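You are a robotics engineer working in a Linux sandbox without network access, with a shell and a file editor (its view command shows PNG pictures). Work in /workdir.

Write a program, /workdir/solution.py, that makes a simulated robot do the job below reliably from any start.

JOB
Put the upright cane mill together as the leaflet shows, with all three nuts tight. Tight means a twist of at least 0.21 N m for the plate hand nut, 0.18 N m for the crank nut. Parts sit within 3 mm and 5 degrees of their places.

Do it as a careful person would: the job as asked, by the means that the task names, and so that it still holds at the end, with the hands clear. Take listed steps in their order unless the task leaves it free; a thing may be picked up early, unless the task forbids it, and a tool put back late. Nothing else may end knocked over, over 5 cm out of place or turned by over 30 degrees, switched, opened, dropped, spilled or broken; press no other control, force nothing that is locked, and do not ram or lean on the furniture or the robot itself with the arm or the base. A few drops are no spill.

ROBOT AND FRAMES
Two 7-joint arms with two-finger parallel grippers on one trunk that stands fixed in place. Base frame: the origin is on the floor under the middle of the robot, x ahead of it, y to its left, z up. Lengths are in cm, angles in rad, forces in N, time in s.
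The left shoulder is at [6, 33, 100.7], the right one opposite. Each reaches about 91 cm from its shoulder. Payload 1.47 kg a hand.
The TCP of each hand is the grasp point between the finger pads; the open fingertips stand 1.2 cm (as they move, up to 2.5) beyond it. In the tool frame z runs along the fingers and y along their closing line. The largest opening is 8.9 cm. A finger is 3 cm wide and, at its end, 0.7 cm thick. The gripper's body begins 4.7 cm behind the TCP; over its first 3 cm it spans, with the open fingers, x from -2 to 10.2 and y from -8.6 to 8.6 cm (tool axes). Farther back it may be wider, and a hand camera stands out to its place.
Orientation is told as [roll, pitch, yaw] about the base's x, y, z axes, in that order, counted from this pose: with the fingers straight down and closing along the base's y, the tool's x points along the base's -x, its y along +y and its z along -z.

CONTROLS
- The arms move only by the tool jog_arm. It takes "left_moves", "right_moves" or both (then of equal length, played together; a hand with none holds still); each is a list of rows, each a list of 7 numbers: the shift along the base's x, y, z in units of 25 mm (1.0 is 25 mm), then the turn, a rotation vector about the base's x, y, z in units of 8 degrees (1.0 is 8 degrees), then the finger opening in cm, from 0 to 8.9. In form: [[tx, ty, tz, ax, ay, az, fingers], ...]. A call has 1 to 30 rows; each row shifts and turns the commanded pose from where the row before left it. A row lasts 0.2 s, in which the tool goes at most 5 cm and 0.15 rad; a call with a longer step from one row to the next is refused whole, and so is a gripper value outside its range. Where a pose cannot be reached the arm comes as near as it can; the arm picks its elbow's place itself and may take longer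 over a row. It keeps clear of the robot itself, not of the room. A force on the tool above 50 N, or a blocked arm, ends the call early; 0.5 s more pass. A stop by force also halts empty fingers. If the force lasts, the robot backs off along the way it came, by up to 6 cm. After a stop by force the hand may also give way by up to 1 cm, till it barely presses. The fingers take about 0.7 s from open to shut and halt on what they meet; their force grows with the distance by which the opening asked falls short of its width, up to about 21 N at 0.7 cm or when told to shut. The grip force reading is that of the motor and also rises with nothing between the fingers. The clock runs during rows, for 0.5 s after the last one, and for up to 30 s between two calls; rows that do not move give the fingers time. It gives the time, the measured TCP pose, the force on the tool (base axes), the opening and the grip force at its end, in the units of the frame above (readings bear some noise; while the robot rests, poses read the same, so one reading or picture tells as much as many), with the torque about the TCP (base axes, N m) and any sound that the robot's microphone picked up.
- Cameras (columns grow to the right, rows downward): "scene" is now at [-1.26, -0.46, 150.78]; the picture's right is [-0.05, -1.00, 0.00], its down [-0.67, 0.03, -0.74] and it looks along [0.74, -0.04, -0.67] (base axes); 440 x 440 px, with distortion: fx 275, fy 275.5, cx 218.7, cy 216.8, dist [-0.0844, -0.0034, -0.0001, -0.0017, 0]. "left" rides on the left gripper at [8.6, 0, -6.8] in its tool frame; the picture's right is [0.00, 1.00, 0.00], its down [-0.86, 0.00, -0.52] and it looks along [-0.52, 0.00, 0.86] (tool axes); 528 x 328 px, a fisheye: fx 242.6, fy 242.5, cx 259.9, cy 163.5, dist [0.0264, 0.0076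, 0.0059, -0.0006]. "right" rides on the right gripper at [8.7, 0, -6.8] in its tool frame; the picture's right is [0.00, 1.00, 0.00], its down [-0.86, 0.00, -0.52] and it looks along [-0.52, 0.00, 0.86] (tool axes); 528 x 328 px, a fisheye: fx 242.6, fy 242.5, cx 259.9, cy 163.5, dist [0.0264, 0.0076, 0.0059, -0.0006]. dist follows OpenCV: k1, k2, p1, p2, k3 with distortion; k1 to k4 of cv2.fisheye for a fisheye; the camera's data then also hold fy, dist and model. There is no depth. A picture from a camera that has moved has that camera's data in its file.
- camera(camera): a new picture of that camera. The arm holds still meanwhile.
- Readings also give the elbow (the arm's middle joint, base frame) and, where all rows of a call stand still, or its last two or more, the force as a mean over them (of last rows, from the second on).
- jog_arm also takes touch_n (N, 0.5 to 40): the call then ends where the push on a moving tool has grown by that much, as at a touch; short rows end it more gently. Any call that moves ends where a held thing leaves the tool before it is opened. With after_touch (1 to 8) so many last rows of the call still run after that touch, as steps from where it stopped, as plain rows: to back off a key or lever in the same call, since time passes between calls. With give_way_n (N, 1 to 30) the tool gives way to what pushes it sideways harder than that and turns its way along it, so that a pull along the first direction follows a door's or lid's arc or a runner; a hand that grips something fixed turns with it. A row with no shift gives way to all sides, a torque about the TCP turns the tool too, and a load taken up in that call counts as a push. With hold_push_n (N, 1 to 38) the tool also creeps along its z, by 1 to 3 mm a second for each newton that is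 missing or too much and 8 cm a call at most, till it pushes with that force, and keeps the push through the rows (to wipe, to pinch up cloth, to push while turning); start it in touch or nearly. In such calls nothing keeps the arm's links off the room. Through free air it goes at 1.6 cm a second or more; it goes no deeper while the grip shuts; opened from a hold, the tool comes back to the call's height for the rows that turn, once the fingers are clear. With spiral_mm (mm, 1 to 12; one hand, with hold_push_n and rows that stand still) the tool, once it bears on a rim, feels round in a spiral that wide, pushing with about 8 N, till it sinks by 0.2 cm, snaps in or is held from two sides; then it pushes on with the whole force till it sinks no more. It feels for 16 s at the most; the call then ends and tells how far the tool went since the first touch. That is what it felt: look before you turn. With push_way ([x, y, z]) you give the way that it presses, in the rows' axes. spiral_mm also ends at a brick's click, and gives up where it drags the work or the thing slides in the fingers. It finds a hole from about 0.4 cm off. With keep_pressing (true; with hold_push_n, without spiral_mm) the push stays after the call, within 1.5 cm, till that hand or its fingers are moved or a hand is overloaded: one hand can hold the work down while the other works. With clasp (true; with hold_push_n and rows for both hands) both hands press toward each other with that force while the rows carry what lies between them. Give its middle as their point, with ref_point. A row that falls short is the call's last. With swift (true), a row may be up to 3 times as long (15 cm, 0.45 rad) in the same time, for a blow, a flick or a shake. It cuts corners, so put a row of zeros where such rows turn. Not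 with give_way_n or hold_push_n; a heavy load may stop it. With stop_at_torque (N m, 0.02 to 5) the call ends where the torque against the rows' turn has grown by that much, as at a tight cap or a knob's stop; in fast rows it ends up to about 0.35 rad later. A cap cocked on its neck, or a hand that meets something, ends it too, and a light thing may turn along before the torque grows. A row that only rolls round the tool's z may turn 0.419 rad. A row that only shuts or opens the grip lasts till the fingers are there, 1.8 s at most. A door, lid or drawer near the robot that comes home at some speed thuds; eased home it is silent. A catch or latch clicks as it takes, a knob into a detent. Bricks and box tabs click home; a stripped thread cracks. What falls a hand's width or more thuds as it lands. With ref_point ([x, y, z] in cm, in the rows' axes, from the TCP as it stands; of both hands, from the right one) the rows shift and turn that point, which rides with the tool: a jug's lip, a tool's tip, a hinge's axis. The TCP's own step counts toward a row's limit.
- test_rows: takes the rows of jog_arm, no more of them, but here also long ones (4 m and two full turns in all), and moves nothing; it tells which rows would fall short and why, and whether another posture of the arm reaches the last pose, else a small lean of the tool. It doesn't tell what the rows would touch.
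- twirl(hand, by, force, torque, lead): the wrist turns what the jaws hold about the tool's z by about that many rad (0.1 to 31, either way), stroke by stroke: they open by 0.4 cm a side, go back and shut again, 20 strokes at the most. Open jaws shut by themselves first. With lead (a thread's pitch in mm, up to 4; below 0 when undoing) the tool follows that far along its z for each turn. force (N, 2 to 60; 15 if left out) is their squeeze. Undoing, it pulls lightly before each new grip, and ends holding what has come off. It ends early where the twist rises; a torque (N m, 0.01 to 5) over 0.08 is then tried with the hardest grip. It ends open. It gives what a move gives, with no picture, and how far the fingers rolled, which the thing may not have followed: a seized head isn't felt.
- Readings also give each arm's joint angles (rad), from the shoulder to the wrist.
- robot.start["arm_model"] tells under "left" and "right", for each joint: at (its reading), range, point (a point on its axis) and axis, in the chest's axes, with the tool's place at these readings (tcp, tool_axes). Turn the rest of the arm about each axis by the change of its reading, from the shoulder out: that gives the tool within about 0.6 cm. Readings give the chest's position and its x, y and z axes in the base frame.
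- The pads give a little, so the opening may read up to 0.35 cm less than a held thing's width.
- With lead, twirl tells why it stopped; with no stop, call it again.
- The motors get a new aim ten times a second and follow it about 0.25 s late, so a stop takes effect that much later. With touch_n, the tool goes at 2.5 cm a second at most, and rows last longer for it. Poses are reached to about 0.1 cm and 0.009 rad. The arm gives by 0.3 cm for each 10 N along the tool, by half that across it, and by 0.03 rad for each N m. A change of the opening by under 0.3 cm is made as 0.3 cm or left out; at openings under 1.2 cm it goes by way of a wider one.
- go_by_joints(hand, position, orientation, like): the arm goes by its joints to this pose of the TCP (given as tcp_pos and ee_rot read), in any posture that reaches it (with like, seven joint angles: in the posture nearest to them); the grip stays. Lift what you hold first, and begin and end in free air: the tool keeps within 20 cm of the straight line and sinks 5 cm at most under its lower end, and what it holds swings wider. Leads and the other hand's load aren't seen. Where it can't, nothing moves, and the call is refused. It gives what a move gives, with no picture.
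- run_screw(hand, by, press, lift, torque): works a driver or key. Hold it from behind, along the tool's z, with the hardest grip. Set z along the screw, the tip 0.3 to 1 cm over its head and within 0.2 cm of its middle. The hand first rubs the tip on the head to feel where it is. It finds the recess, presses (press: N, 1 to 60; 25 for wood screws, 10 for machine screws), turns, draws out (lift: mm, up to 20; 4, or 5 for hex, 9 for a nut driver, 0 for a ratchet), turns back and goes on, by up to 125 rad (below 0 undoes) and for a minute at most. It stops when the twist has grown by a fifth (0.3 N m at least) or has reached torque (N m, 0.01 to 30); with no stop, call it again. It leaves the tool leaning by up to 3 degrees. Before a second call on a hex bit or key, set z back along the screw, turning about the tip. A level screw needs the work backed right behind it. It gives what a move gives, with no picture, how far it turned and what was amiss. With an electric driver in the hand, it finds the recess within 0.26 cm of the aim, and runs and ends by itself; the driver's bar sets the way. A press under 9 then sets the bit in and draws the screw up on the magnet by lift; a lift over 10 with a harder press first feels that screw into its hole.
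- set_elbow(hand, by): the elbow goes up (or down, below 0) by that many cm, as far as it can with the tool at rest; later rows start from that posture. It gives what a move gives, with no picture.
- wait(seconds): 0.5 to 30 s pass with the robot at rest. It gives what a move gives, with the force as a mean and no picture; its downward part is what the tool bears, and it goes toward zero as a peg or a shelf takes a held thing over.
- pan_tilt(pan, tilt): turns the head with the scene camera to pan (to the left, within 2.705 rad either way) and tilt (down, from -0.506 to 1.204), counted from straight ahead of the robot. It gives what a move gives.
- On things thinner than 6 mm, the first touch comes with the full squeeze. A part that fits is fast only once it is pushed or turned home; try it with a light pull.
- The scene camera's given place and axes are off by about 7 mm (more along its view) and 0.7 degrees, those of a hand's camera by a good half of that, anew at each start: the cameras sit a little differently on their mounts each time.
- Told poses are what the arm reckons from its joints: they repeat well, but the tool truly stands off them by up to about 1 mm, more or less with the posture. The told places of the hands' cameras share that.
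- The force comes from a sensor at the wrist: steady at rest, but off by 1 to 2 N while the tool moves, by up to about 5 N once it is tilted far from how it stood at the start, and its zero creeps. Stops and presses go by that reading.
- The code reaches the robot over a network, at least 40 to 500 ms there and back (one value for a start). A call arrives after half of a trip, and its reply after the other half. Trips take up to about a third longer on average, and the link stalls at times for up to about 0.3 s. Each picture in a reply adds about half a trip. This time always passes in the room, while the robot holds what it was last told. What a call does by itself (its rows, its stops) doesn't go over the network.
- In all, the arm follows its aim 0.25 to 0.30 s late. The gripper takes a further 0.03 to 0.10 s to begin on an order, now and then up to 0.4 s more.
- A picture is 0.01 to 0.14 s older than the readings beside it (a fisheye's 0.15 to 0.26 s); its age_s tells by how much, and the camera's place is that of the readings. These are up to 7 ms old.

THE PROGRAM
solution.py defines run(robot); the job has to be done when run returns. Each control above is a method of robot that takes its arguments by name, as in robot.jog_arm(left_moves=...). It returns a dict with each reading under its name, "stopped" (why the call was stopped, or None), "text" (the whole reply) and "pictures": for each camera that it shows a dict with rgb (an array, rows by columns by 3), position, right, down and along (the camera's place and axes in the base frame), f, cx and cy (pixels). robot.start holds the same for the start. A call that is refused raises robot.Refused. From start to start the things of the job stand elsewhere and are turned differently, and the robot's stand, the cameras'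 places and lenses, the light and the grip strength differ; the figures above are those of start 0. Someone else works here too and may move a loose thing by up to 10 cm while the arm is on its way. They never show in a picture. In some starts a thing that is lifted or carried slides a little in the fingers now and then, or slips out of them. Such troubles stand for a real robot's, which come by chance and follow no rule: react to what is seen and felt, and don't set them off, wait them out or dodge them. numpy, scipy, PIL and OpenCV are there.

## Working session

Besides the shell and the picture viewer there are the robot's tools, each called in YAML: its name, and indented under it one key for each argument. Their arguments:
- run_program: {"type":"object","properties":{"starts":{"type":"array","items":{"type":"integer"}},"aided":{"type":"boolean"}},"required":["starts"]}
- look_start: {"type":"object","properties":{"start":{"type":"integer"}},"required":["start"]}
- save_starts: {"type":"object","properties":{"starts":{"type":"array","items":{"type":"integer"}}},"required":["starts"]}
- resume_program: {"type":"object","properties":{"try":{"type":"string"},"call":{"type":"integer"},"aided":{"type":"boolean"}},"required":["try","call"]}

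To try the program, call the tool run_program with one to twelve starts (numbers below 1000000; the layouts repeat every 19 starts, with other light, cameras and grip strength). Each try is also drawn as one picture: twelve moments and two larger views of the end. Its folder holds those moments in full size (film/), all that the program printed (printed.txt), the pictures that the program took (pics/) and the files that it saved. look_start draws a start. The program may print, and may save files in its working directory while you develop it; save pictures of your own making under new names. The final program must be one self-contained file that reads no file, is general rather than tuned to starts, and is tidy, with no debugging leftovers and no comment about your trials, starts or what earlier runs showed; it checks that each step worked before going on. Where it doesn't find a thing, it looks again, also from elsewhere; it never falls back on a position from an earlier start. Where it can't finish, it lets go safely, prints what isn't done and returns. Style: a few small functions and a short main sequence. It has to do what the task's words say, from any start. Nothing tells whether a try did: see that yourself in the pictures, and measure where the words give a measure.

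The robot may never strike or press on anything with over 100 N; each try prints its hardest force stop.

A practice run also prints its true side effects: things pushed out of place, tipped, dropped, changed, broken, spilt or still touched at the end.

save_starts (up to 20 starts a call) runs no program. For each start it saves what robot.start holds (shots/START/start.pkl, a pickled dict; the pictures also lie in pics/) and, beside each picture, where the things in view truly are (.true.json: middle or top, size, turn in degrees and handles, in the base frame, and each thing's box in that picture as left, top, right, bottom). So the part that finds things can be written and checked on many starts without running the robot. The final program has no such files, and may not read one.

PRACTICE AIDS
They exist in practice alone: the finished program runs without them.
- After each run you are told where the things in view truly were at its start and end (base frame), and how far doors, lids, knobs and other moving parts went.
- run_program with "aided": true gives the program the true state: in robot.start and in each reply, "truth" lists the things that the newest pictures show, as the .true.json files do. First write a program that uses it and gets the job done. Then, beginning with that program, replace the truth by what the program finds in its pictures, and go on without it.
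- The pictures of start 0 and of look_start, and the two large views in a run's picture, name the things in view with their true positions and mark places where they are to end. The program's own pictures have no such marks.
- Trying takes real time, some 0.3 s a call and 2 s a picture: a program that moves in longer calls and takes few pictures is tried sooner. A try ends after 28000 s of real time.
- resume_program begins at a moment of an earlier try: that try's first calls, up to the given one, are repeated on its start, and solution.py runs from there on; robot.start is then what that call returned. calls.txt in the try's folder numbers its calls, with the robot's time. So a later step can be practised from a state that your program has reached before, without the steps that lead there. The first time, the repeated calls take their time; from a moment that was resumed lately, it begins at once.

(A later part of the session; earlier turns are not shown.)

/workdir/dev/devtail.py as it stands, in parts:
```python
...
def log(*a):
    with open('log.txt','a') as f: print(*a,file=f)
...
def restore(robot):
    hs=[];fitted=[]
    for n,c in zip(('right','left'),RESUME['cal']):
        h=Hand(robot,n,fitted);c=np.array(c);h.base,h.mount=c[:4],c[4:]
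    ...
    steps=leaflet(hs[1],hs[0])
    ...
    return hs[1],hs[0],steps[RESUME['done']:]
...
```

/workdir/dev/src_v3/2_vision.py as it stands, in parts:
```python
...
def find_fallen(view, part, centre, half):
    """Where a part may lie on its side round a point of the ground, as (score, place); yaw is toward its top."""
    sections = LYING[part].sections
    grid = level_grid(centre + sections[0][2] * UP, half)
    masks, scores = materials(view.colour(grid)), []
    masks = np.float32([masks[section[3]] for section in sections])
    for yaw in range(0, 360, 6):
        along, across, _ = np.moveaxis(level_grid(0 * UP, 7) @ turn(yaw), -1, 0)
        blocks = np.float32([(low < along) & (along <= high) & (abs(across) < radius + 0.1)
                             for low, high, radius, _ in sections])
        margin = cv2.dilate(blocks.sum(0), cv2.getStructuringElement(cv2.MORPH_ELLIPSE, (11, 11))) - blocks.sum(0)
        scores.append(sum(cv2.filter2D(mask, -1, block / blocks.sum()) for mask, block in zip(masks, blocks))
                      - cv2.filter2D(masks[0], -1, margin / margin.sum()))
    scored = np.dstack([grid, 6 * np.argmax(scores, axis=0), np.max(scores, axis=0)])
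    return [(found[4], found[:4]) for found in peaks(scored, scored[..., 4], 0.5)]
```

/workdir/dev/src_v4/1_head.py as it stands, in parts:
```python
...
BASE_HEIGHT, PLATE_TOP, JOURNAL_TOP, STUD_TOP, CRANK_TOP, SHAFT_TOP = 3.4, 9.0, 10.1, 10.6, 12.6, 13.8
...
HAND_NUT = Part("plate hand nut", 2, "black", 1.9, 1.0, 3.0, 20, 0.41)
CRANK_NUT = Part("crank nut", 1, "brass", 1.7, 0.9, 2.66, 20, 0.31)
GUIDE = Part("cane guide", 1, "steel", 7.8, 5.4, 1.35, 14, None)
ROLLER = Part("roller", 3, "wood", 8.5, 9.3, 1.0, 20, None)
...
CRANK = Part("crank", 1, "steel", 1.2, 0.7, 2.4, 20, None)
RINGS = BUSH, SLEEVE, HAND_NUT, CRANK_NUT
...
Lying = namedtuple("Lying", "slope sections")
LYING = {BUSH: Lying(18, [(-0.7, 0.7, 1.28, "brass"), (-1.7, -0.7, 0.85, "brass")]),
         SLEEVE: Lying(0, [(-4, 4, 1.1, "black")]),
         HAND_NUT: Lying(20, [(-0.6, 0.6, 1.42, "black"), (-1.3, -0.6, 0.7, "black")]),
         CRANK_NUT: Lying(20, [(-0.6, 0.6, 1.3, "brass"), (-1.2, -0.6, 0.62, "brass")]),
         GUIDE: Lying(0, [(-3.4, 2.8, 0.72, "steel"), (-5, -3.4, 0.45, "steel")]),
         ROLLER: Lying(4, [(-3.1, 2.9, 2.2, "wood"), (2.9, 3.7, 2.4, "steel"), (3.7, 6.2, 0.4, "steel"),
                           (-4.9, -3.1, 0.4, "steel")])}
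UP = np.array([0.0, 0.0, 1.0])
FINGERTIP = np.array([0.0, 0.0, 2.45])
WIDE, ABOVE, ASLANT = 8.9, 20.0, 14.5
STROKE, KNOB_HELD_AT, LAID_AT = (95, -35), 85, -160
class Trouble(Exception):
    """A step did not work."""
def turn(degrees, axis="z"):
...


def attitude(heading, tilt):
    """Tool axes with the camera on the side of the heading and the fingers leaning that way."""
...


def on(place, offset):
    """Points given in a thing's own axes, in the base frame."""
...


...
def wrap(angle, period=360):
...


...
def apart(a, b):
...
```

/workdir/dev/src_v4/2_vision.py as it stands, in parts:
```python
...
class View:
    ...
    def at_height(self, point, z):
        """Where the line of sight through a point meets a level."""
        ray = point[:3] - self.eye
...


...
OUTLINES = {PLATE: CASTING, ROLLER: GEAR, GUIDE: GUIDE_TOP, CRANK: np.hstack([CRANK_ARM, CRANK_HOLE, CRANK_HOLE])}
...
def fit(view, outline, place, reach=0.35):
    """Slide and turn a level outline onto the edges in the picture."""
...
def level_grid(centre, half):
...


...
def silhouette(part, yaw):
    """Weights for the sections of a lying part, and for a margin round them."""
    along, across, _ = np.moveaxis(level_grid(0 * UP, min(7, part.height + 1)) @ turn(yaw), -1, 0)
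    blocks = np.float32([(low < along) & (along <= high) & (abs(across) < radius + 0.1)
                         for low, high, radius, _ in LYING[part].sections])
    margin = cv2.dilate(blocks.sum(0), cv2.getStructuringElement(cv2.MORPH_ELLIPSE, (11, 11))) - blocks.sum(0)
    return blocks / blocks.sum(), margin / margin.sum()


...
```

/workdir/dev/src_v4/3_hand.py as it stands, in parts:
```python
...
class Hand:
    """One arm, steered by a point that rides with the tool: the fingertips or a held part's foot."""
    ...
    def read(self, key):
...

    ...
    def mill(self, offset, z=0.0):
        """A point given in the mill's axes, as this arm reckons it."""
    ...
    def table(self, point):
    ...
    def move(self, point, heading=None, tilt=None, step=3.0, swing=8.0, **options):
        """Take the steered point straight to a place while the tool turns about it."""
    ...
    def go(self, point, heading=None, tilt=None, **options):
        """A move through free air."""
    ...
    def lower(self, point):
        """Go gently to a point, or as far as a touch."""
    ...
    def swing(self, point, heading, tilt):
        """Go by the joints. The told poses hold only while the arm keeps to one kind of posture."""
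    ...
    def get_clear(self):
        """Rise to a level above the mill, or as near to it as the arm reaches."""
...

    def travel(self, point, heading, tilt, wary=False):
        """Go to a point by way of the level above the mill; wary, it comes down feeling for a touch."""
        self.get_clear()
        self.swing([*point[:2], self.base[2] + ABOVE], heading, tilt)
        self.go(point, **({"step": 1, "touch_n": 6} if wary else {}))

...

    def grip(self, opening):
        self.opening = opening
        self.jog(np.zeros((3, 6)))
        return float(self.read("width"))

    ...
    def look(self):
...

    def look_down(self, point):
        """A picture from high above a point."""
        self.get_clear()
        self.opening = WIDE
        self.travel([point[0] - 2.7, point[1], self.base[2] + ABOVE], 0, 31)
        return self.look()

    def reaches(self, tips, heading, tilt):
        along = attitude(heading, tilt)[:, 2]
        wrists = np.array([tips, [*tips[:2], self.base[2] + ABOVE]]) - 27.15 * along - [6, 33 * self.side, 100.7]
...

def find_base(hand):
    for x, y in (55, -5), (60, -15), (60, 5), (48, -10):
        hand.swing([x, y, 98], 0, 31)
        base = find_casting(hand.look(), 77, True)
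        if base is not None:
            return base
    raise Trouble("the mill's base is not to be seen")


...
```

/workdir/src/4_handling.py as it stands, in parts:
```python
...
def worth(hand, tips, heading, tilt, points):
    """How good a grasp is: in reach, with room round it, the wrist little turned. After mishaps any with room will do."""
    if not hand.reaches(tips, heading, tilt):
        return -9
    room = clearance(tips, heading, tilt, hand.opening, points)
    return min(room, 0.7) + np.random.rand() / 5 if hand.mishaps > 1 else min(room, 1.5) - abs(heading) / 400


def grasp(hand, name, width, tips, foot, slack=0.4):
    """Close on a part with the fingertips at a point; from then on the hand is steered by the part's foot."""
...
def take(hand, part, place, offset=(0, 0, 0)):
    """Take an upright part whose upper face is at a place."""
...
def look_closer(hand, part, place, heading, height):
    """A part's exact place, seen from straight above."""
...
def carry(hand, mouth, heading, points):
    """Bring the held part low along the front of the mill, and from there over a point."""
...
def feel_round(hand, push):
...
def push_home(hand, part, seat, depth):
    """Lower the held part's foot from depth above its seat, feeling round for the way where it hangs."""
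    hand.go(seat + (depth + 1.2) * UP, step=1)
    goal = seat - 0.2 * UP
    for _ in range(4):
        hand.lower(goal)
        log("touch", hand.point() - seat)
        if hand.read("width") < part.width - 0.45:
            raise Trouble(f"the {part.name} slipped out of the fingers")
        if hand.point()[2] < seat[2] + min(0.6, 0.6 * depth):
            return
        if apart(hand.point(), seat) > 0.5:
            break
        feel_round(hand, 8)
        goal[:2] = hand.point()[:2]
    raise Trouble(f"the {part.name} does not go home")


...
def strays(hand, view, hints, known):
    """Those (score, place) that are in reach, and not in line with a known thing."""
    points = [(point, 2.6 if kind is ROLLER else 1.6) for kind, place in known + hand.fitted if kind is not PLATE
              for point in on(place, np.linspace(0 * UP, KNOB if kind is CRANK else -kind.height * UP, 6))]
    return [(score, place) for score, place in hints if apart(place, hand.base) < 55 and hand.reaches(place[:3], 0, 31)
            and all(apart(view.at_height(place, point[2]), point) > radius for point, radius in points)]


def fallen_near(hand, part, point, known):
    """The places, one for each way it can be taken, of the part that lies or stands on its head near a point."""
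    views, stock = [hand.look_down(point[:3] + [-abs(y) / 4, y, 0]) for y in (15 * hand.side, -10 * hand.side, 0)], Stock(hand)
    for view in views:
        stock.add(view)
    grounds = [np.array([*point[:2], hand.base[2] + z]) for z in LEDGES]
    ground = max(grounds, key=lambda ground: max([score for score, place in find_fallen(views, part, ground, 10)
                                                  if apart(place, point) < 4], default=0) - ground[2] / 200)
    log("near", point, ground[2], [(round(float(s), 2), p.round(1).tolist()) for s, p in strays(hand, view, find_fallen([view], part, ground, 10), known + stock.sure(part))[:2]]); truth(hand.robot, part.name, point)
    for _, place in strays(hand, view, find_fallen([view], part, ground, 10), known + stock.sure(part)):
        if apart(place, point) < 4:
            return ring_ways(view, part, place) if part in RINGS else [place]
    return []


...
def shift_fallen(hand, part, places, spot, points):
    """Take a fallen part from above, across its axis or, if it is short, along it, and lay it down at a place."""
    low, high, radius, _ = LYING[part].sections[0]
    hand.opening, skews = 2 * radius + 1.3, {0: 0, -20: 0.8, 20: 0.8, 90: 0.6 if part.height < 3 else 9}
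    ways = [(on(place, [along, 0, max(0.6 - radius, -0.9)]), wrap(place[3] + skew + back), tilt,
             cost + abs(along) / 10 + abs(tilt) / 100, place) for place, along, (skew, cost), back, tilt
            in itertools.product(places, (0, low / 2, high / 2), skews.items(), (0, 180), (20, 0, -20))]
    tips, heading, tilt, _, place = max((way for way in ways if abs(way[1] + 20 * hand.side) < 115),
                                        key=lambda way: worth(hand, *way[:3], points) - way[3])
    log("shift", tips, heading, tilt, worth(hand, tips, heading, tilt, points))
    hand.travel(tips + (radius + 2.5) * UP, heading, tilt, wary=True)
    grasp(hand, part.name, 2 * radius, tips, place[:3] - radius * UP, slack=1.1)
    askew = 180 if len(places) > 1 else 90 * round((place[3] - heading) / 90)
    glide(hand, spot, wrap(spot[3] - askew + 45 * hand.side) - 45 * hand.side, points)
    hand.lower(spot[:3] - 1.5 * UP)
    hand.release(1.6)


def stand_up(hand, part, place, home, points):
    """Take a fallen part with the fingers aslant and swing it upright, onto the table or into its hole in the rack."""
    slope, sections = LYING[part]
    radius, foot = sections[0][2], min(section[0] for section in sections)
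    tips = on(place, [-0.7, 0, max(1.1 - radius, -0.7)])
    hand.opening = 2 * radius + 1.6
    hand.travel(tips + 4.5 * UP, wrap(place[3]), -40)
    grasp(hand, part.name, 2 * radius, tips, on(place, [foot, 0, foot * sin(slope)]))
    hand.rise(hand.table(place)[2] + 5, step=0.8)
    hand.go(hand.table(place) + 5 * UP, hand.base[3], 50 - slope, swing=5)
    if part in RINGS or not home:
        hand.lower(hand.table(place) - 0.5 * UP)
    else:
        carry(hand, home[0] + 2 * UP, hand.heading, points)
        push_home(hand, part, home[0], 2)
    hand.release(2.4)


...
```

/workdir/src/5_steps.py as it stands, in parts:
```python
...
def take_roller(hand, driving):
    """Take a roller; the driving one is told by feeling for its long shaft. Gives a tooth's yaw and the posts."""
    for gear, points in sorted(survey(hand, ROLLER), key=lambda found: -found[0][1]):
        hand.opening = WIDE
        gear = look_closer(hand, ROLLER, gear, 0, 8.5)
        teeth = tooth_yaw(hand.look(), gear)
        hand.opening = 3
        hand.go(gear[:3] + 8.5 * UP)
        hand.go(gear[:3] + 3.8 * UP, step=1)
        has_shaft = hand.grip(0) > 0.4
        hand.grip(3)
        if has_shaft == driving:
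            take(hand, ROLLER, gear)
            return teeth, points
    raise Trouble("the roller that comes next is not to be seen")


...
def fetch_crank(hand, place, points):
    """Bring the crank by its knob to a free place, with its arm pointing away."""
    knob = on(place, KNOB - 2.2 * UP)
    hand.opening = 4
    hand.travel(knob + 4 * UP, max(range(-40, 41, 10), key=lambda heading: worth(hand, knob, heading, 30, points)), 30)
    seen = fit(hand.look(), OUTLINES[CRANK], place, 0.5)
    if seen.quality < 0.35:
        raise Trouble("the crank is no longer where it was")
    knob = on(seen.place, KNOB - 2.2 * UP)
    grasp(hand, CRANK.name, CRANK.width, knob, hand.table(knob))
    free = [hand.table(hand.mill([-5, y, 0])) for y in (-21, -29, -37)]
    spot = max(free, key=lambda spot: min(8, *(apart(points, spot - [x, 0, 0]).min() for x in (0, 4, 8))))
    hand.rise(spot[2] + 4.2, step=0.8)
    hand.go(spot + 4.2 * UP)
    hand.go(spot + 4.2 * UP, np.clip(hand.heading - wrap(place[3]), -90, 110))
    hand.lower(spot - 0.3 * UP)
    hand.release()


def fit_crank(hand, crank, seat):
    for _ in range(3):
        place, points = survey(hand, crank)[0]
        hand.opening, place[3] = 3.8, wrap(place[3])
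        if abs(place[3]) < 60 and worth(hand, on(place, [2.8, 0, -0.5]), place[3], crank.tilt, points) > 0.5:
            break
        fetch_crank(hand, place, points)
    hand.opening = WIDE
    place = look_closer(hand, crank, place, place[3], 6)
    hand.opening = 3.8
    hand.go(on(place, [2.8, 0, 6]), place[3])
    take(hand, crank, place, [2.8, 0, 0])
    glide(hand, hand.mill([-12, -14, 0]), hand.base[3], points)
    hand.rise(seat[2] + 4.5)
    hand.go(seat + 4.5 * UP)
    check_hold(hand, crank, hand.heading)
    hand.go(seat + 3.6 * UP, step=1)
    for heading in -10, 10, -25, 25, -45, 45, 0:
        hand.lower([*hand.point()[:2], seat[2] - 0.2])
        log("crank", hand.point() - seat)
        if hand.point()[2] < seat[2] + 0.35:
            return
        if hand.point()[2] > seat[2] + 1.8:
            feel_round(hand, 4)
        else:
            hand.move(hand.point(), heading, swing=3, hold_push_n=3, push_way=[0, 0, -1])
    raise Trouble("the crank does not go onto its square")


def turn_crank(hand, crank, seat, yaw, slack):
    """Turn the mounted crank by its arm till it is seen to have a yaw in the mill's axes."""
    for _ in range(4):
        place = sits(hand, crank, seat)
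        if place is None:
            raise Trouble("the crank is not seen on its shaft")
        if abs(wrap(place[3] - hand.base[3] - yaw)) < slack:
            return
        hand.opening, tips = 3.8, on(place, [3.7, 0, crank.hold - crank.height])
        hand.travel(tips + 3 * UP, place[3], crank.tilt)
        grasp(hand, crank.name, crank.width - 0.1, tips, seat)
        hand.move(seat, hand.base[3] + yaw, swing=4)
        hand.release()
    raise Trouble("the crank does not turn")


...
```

```bash
cd /workdir && python3 - <<'E'
p='src/3_hand.py';s=open(p).read()
old=s[s.index('    def travel(self'):s.index('    def grip(self')]
new='''    def beyond(self, tips, heading, tilt):
        """By how much a pose lies beyond the arm's reach."""
        along = attitude(heading, tilt)[:, 2]
        wrist = tips[:3] - 27.15 * along - [6, 33 * self.side, 100.7]
        return np.hypot(wrist @ along, np.linalg.norm(np.cross(wrist, along)) - 7.6) - 63.5

    def over(self, point, heading, tilt):
        """The point in reach on the level above the mill that is nearest to being over a point."""
        point = np.array([*point[:2], self.base[2] + ABOVE])
        short = self.beyond(point + attitude(heading, tilt) @ (FINGERTIP - self.rider), heading, tilt)
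        return point - [1.3 * max(0, short), 0, 0]

    def travel(self, point, heading, tilt, wary=False):
        """Go to a point by way of the level above the mill; wary, it comes down feeling for a touch."""
        self.get_clear()
        self.swing(self.over(point, heading, tilt), heading, tilt)
        self.go(point, **({"step": 1, "touch_n": 6} if wary else {}))

    def park(self):
        self.travel(self.mill([-16, 42 * self.side, ABOVE]), 0, 31)

'''
s=s.replace(old,new)
old=s[s.index('        self.travel([point[0] - 2.7'):s.index('def find_base')]
new='''        self.travel(self.over([point[0] - 2.7, point[1]], 0, 31), 0, 31)
        return self.look()


'''
s=s.replace(old,new)
open(p,'w').write(s)
p='src/4_handling.py';s=open(p).read()
s=s.replace('if not hand.reaches(tips, heading, tilt):','if hand.beyond(tips + 4 * UP, heading, tilt) > 0:').replace('hand.reaches(place[:3], 0, 31)','hand.beyond(place, 0, 31) < 0')
old=s[s.index('    for _ in range(4):\n        hand.lower(goal)'):s.index('    raise Trouble(f"the {part.name} does not go home")')]
new='''    for slack in 0.25, 0.4, 0.6, 0.6, 0.6:
        hand.lower(goal)
        log("touch", hand.point() - seat)
        if hand.read("width") < part.width - 0.45:
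            raise Trouble(f"the {part.name} slipped out of the fingers")
        if hand.point()[2] < seat[2] + min(slack, 0.6 * depth):
            return
        feel_round(hand, 8)
        goal[:2] = hand.point()[:2].clip(seat[:2] - 0.2, seat[:2] + 0.2)
        hand.move([*goal[:2], hand.point()[2]], step=0.15)
'''
s=s.replace(old,new)
open(p,'w').write(s)
p='src/5_steps.py';s=open(p).read()
old=s[s.index('    seen = fit(hand.look(), OUTLINES[CRANK], place, 0.5)'):s.index('    grasp(hand, CRANK.name, CRANK.width, knob')]
s=s.replace(old,'')
old=s[s.index('        hand.opening, place[3] = 3.8, wrap(place[3])'):s.index('    take(hand, crank, place, [2.8, 0, 0])')]
new='''        hand.opening = WIDE
        place = look_closer(hand, crank, place, 0, 7)
        hand.opening, place[3] = 3.8, wrap(place[3])
        if abs(place[3]) < 60 and worth(hand, on(place, [2.8, 0, -0.5]), place[3], crank.tilt, points) > 0.5:
            break
        fetch_crank(hand, place, points)
    else:
        raise Trouble("the crank cannot be got at")
    hand.go(on(place, [2.8, 0, 7]), place[3])
'''
s=s.replace(old,new)
open(p,'w').write(s)
E
grep -n reaches src/*.py; sed -n '/^def fetch_crank/,/^    glide(hand, hand.mill/p' src/5_steps.py
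cat > dev/exp_reach.py <<'E'
def main(robot):
    fitted=[]
    left, right = Hand(robot, "left", fitted), Hand(robot, "right", fitted)
    for hand in right, left:
        hand.base=np.array([70.6,-3,77.4,0])
        hand.swing([52, 28 * hand.side, 100], 0, 31); hand.park()
    for hand in right, left:
        out=[]
        for x,y,h,t in [(49,0,0,31),(49,-14,0,31),(49,-19,0,31),(49,-24,0,31),(44,-10,0,31),(44,-19,0,31),(42,10,0,31),(42,30,0,31),(44,50,0,31),(52,62,0,31),(70,60,0,31),(90,30,0,31),(85,0,0,31),(72,-20,0,31),(60,-24,0,31),(82.6,17,0,20),(55,-8,-160,-40),(55,-15,0,20),(55,-15,80,0),(55,-15,-80,0),(55,16,-160,-40)]:
            try:
                hand.get_clear(); p=hand.over([x,-3+y*hand.side],h*hand.side,t); hand.swing(p,h*hand.side,t); out.append(f'{x},{y}:ok{hand.read("joint angles")[0]:.1f}')
            except (Trouble,robot.Refused) as e: out.append(f'{x},{y},{h}:NO {str(e)[:20]}')
        print(hand.name,*out); hand.park()
E
./build.sh dev/exp_reach.py
```

```text
src/3_hand.py:103:        """Rise to a level above the mill, or as near to it as the arm reaches."""
def fetch_crank(hand, place, points):
    """Bring the crank by its knob to a free place, with its arm pointing away."""
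    knob = on(place, KNOB - 2.2 * UP)
    hand.opening = 4
    hand.travel(knob + 4 * UP, max(range(-40, 41, 10), key=lambda heading: worth(hand, knob, heading, 30, points)), 30)
    grasp(hand, CRANK.name, CRANK.width, knob, hand.table(knob))
    free = [hand.table(hand.mill([-5, y, 0])) for y in (-21, -29, -37)]
    spot = max(free, key=lambda spot: min(8, *(apart(points, spot - [x, 0, 0]).min() for x in (0, 4, 8))))
    hand.rise(spot[2] + 4.2, step=0.8)
    hand.go(spot + 4.2 * UP)
    hand.go(spot + 4.2 * UP, np.clip(hand.heading - wrap(place[3]), -90, 110))
    hand.lower(spot - 0.3 * UP)
    hand.release()


def fit_crank(hand, crank, seat):
    for _ in range(3):
        place, points = survey(hand, crank)[0]
        hand.opening = WIDE
        place = look_closer(hand, crank, place, 0, 7)
        hand.opening, place[3] = 3.8, wrap(place[3])
        if abs(place[3]) < 60 and worth(hand, on(place, [2.8, 0, -0.5]), place[3], crank.tilt, points) > 0.5:
            break
        fetch_crank(hand, place, points)
    else:
        raise Trouble("the crank cannot be got at")
    hand.go(on(place, [2.8, 0, 7]), place[3])
    take(hand, crank, place, [2.8, 0, 0])
    glide(hand, hand.mill([-12, -14, 0]), hand.base[3], points)
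```

run_program:
  starts: [44]
  aided: true

```text
start 44: the program ran to its end; ended at 107 s after 52 calls; force stops 0; side effects: none; picture: runs/028_start44/film.png
truly, at the start (base frame, cm): brass bush middle [58.4, -16.1, 75.1], turned -80.0 degrees; brass bush middle [55.5, -23.7, 75.1], turned -108.0 degrees; brass bush middle [53.1, -36.8, 75.1], turned -75.0 degrees; brass bush middle [65.1, -19.5, 75.1], turned -98.0 degrees; brass bush middle [63.1, -25.1, 75.1], turned -108.0 degrees; brass bush middle [59.0, -37.4, 75.1], turned -77.0 degrees; driving roller middle [71.0, 37.5, 81.7], turned -90.0 degrees; side roller middle [71.0, 29.0, 79.9], turned -90.0 degrees; side roller middle [71.0, 20.5, 79.9], turned -90.0 degrees; cane guide middle [71.1, 14.2, 78.6], turned -90.0 degrees; spacer sleeve middle [53.0, -42.3, 78.0], turned -98.0 degrees; spacer sleeve middle [72.1, -42.9, 78.0], turned -94.0 degrees; mill top plate middle [58.9, 18.2, 75.5], turned -66.0 degrees; mill crank middle [82.7, -28.6, 76.7], turned -78.0 degrees; plate hand nut middle [82.6, -20.0, 74.9], turned -92.0 degrees; plate hand nut middle [74.2, -33.5, 74.9], turned -107.0 degrees
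truly, at the end (base frame, cm): brass bush middle [58.4, -16.1, 75.1], turned -80.0 degrees; brass bush middle [55.5, -23.7, 75.1], turned -108.0 degrees; brass bush middle [53.1, -36.8, 75.1], turned -75.0 degrees; brass bush middle [65.1, -19.5, 75.1], turned -98.0 degrees; brass bush middle [63.1, -25.1, 75.1], turned -108.0 degrees; brass bush middle [59.0, -37.4, 75.1], turned -77.0 degrees; driving roller middle [71.0, 37.5, 81.7], turned -90.0 degrees; side roller middle [71.0, 29.0, 79.9], turned -90.0 degrees; side roller middle [71.0, 20.5, 79.9], turned -90.0 degrees; cane guide middle [71.1, 14.2, 78.6], turned -90.0 degrees; spacer sleeve middle [53.0, -42.3, 78.0], turned -98.0 degrees; spacer sleeve middle [72.1, -42.9, 78.0], turned -94.0 degrees; mill top plate middle [58.9, 18.2, 75.5], turned -66.0 degrees; mill crank middle [82.7, -28.6, 76.7], turned -78.0 degrees; plate hand nut middle [82.6, -20.0, 74.9], turned -92.0 degrees; plate hand nut middle [74.2, -33.5, 74.9], turned -107.0 degrees
right 49,0:ok0.0 49,-14:ok1.0 49,-19:ok1.1 49,-24:ok1.1 44,-10:ok1.1 44,-19:ok1.2 42,10:ok0.6 42,30:ok-0.0 44,50:ok-0.1 52,62:ok-0.5 70,60:ok-0.7 90,30:ok-0.0 85,0:ok0.5 72,-20:ok1.0 60,-24:ok0.9 82.6,17:ok0.2 55,-8:ok0.9 55,-15:ok0.9 55,-15:ok0.8 55,-15:ok0.8 55,16:ok-0.1
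left 49,0:ok0.6 49,-14:ok1.2 49,-19:ok1.2 49,-24:ok1.2 44,-10:ok1.2 44,-19:ok1.2 42,10:ok0.6 42,30:ok0.2 44,50:ok-0.4 52,62:ok0.4 70,60:ok-0.6 90,30:ok0.1 85,0:ok0.6 72,-20:ok1.0 60,-24:ok1.2 82.6,17:ok0.3 55,-8:ok1.1 55,-15:ok0.9 55,-15:ok0.9 55,-15:ok0.8 55,16:ok-0.1
DONE
```

```bash
cd /workdir && python3 - <<'E'
p='src/3_hand.py';s=open(p).read()
old=s[s.index('    def look_down(self'):s.index('def find_base')]
new='''    def look_down(self, point):
        """A picture from high above a point, or from as near as its reach and the other hand allow."""
        self.get_clear()
        self.opening, aside = WIDE, max(-ACROSS, (point[1] - self.base[1]) * self.side)
        self.travel(self.over([point[0] - 2.7, self.base[1] + aside * self.side], 0, 31), 0, 31)
        return self.look()


'''
s=s.replace(old,new)
open(p,'w').write(s)
p='src/1_head.py';s=open(p).read()
s=s.replace('WIDE, ABOVE, ASLANT = 8.9, 20.0, 14.5','WIDE, ABOVE, ACROSS, ASLANT = 8.9, 20.0, 24.0, 14.5')
open(p,'w').write(s)
p='src/4_handling.py';s=open(p).read()
old=s[s.index('    return [(score, place) for score, place in hints if apart'):s.index('def fallen_near')]
new='''    return [(score, place) for score, place in hints
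            if -ACROSS < (place[1] - hand.base[1]) * hand.side < 55 and hand.beyond(place, 0, 31) < 0
            and all(apart(view.at_height(place, point[2]), point) > radius for point, radius in points)]


'''
s=s.replace(old,new)
open(p,'w').write(s)
E
python3 mkres.py runs/027_start49 20; cat > dev/exp_x.py <<'E'
def main(robot):
    left,right,steps=restore(robot)
    hand=right;nut=CRANK_NUT;seat=hand.mill(CRANK_TOP*UP)
    hand.opening=3.76
    hand.rider = FINGERTIP - nut.hold * UP @ attitude(0, nut.tilt)
    log(hand.point()-seat,hand.heading)
    p=hand.point()
    robot.pan_tilt(pan=-0.03,tilt=0.7)
    for h in range(-33,20,2):
        if hand.move(p,h,20): break
        if h in(-31,-15,-7,1): left.look(); right.look(); robot.camera(camera='scene')
    for h in range(20,100,5):
        if hand.move(p,h,20): break
E
./build.sh dev/exp_x.py; grep -E '^cal' runs/027_start49/log.txt; sed -n '/STEP crank nut 0 9/,/TROUBLE/p' runs/027_start49/log.txt | cut -c1-130 | sed -e 's/ jog / /' | awk 'NR<16 || NR>48' | head -40
```

```text
STEP crank nut 0 901
cal [70.67 -2.88 77.31  0.12 -0.12 -0.27  0.66  0.    0.    0.  ] 0.20971747581580674 77.47466768977866 [70.6546, -2.8828, 77.363, 0.1232, -0.09485, -0.16893, 0.64972, 0.00621, 0.0036, 0.00265]
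cal [70.57 -2.97 77.42 -0.01  0.35  0.15  0.87 -0.   -0.02 -0.  ] 0.193260233816834 77.4746722943813 [70.5634, -2.9746, 77.4515, -0.0089, 0.34362, 0.19912, 0.86476, -0.00023, -0.01717, -0.00052]
STEP crank nut 0 901
  #902 go_ r t1851.3 [51.46 -32.92 99.43] [-0.002 0.539 3.14] F[-1.1 -0.1 0.0] T[0.01 -0.13 0.0] w8.88 g0.0  q [-0.494, -0.438, 0.
  #903 r t1852.7 [51.48 -32.91 99.44] [0.0 0.539 3.14] F[-1.0 0.2 -0.2] T[-0.04 -0.13 -0.03] w8.88 g0.1 
  #904 l t1856.8 [62.84 21.03 98.94] [-0.047 1.485 1.698] F[-0.1 -0.6 -0.2] T[-0.06 0.01 0.03] w4.97 g0.0  q [1.88, -1.799, -1
  #905 l t1858.8 [70.97 14.99 92.95] [-0.019 1.484 1.635] F[-0.1 -0.9 -0.5] T[-0.1 0.02 0.01] w4.97 g0.0  q [2.276, -1.789, -1
  #906 l t1862.0 [71.04 5.85 92.87] [-0.017 1.483 1.637] F[-0.2 -0.9 -0.5] T[-0.1 0.01 0.03] w4.97 g0.1  q [2.435, -1.785, -1.
  #907 l t1863.7 [71.03 5.87 92.88] [-0.019 1.483 1.637] F[0.2 -0.6 -0.2] T[-0.12 0.0 0.04] w2.32 g25.3  q [2.435, -1.787, -1.
  #908 l t1865.3 [71.03 5.87 92.88] [-0.019 1.483 1.635] F[-0.3 -0.8 -0.4] T[-0.09 0.0 0.06] w2.69 g0.0  q [2.435, -1.787, -1.
  #909 go_ r t1867.7 [70.15 -3.51 99.68] [0.002 0.349 -2.265] F[-1.4 0.0 0.1] T[0.02 -0.2 -0.06] w8.88 g0.0  q [0.237, 0.602, 0.22
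  #910 r t1869.3 [70.13 -3.47 96.25] [0.002 0.351 -2.267] F[-0.9 -0.3 0.1] T[0.05 -0.12 -0.04] w3.75 g0.1 
  #911 r t1870.6 [70.12 -3.48 96.27] [0.002 0.351 -2.267] F[-0.9 -0.4 0.2] T[0.07 -0.11 -0.03] w3.75 g0.0 
  #912 r t1873.0 [70.67 -3.74 93.09] [0.002 0.349 -1.485] F[-0.9 -0.4 0.2] T[0.07 -0.11 -0.06] w3.75 g0.0 
  #913 r t1874.5 [70.68 -3.74 93.12] [0.002 0.349 -1.487] F[-0.4 -0.1 0.6] T[0.05 -0.09 -0.06] w2.69 g24.6 
  #914 r t1879.1 [69.89 -2.36 93.1] [-0.003 0.352 2.531] F[-1.7 0.5 2.0] T[-0.02 -0.16 0.03] w2.69 g24.6 {'stop_at_torque': 0.
  #915 r t1880.6 [69.9 -2.35 92.96] [-0.002 0.351 2.532] F[-1.1 -0.1 0.1] T[0.01 -0.11 0.04] w3.75 g0.0 
  #949 r t1985.0 [70.73 -3.7 93.14] [0.0 0.351 -1.482] F[-1.0 -0.3 -0.1] T[0.06 -0.09 -0.06] w2.55 g25.0 
  #950 r t1989.6 [69.93 -2.4 93.15] [-0.004 0.354 2.529] F[-1.1 -0.7 3.5] T[-0.01 -0.03 0.05] w2.53 g25.0 {'stop_at_torque': 0
  #951 r t1991.1 [69.9 -2.36 92.96] [0.001 0.347 2.531] F[-0.8 0.0 -0.2] T[-0.02 -0.08 0.02] w3.73 g0.1 
  #952 r t1995.7 [70.74 -3.67 93.15] [0.0 0.349 -1.48] F[-0.7 -0.1 -0.1] T[0.04 -0.09 -0.05] w3.73 g0.0 
  #953 r t1997.2 [70.74 -3.68 93.17] [0.002 0.349 -1.482] F[-0.6 -0.5 0.1] T[0.07 -0.1 -0.05] w2.48 g25.6 
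  #954 r t2001.8 [69.9 -2.37 93.11] [0.0 0.355 2.529] F[-1.3 -0.1 3.0] T[0.01 -0.06 0.06] w2.48 g24.6 {'stop_at_torque': 0.2}
  #955 r t2003.3 [69.9 -2.38 92.93] [0.0 0.355 2.529] F[-1.0 -0.1 0.0] T[-0.01 -0.11 0.03] w3.73 g0.1 
  #956 r t2007.9 [70.71 -3.64 93.07] [-0.005 0.351 -1.485] F[-0.6 -0.1 -0.2] T[0.04 -0.07 -0.04] w3.73 g0.1 
  #957 r t2009.4 [70.74 -3.68 93.16] [-0.004 0.351 -1.485] F[-0.7 -0.4 0.0] T[0.06 -0.06 -0.03] w2.55 g25.0 
  #958 r t2014.0 [69.89 -2.37 93.13] [0.0 0.358 2.527] F[-1.2 -0.8 3.0] T[-0.04 -0.07 0.05] w2.48 g25.1 {'stop_at_torque': 0.2
  #959 r t2015.5 [69.93 -2.4 92.95] [-0.004 0.346 2.527] F[-1.0 0.0 -0.1] T[-0.02 -0.11 0.03] w3.73 g0.1 
  #960 r t2020.1 [70.77 -3.7 93.19] [-0.001 0.349 -1.482] F[-0.7 -0.1 -0.1] T[0.03 -0.1 -0.05] w3.73 g0.0 
  #961 r t2021.7 [70.77 -3.71 93.16] [-0.001 0.349 -1.483] F[-0.9 -0.4 -0.1] T[0.06 -0.12 -0.05] w2.55 g25.2 
  #962 r t2026.2 [69.89 -2.38 93.14] [0.002 0.354 2.527] F[-0.9 -0.7 3.3] T[-0.05 -0.03 0.03] w2.48 g24.9 {'stop_at_torque': 0
  #963 r t2027.9 [69.91 -2.39 92.96] [-0.002 0.349 2.531] F[-0.9 0.0 -0.1] T[-0.01 -0.1 0.02] w3.73 g0.1 
  #964 r t2032.5 [70.73 -3.71 93.14] [0.004 0.351 -1.485] F[-0.6 -0.3 -0.1] T[0.07 -0.07 -0.04] w3.73 g0.2 
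  #965 r t2034.0 [70.74 -3.72 93.15] [0.004 0.351 -1.485] F[-1.0 -0.4 0.2] T[0.07 -0.09 -0.03] w2.55 g25.5 
  #966 r t2038.6 [69.88 -2.38 93.13] [0.0 0.354 2.526] F[-1.0 -0.2 3.2] T[0.02 -0.04 0.05] w2.48 g25.1 {'stop_at_torque': 0.2}
  #967 r t2040.1 [69.95 -2.34 92.94] [-0.003 0.347 2.529] F[-0.7 -0.2 -0.1] T[0.0 -0.06 0.02] w3.73 g0.1 
  #968 r t2044.7 [70.72 -3.72 93.12] [0.002 0.349 -1.485] F[-0.8 -0.3 0.1] T[0.06 -0.09 -0.05] w3.73 g0.1 
  #969 r t2046.2 [70.72 -3.74 93.14] [0.002 0.349 -1.485] F[-0.6 -0.3 0.1] T[0.07 -0.05 0.0] w2.6 g24.9 
  #970 r t2050.8 [69.9 -2.35 93.13] [0.002 0.355 2.527] F[-0.8 0.2 3.5] T[-0.15 -0.02 0.05] w2.48 g25.2 {'stop_at_torque': 0.2
  #971 r t2052.3 [69.92 -2.4 92.97] [-0.007 0.349 2.525] F[-1.0 0.0 0.1] T[-0.02 -0.1 0.03] w3.73 g0.2 
  #972 r t2056.9 [70.72 -3.66 93.13] [0.0 0.351 -1.484] F[-0.5 -0.3 0.2] T[0.05 -0.06 -0.04] w3.73 g0.0 
  #973 r t2058.7 [70.72 -3.66 93.12] [0.0 0.351 -1.484] F[-0.8 -0.4 0.3] T[0.08 -0.09 -0.04] w2.6 g25.1 
```

resume_program:
  try: "027_start49"
  call: 975
  aided: true

```text
start 49: the program ran to its end; ended at 2128 s after 56 calls; force stops 0; side effects: none; picture: runs/029_start49/film.png
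truly, at the start (base frame, cm): brass bush middle [60.9, -17.6, 75.1], turned -67.0 degrees; brass bush middle [55.4, -23.2, 75.1], turned -120.0 degrees; brass bush middle [55.3, -36.0, 75.1], turned -100.0 degrees; brass bush middle [60.2, -22.4, 75.1], turned -84.0 degrees; brass bush middle [55.8, -30.7, 75.1], turned -114.0 degrees; brass bush middle [61.2, -35.7, 75.1], turned -112.0 degrees; driving roller middle [71.0, 37.5, 81.7], turned -90.0 degrees; side roller middle [71.0, 29.0, 79.9], turned -90.0 degrees; side roller middle [71.0, 20.5, 79.9], turned -90.0 degrees; cane guide middle [71.1, 14.2, 78.6], turned -90.0 degrees; spacer sleeve middle [53.4, -42.5, 78.0], turned -83.0 degrees; spacer sleeve middle [72.3, -37.5, 78.0], turned -70.0 degrees; mill top plate middle [57.0, 20.3, 75.5], turned -84.0 degrees; mill crank middle [82.4, -16.7, 76.7], turned -65.0 degrees; plate hand nut middle [66.8, -21.5, 74.9], turned -69.0 degrees; plate hand nut middle [74.0, -31.7, 74.9], turned -96.0 degrees
truly, at the end (base frame, cm): brass bush middle [70.6, -3.0, 86.3], turned -163.0 degrees; brass bush middle [67.4, -6.8, 86.3], turned -34.0 degrees; brass bush middle [67.3, 0.8, 86.3], turned 125.0 degrees; driving roller middle [70.6, -3.0, 83.8], turned -9.0 degrees; side roller middle [67.4, -6.9, 82.0], turned 178.0 degrees; side roller middle [67.3, 0.8, 82.0], turned -180.0 degrees; cane guide middle [66.8, -3.0, 79.7], turned -90.0 degrees; spacer sleeve middle [70.0, -10.8, 81.4], turned -62.0 degrees; spacer sleeve middle [70.1, 4.8, 81.4], turned -40.0 degrees; mill top plate middle [69.0, -3.0, 86.9], turned -90.0 degrees; mill crank middle [70.9, 1.0, 91.4], turned 85.0 degrees; plate hand nut middle [70.0, -10.8, 87.3], turned -23.0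 degrees; plate hand nut middle [70.0, 4.8, 87.3], turned -55.0 degrees; crank nut middle [70.6, -2.9, 90.9], turned 81.0 degrees; leaflet middle [100.5, 10.2, 87.3], turned -83.0 degrees
DONE
```

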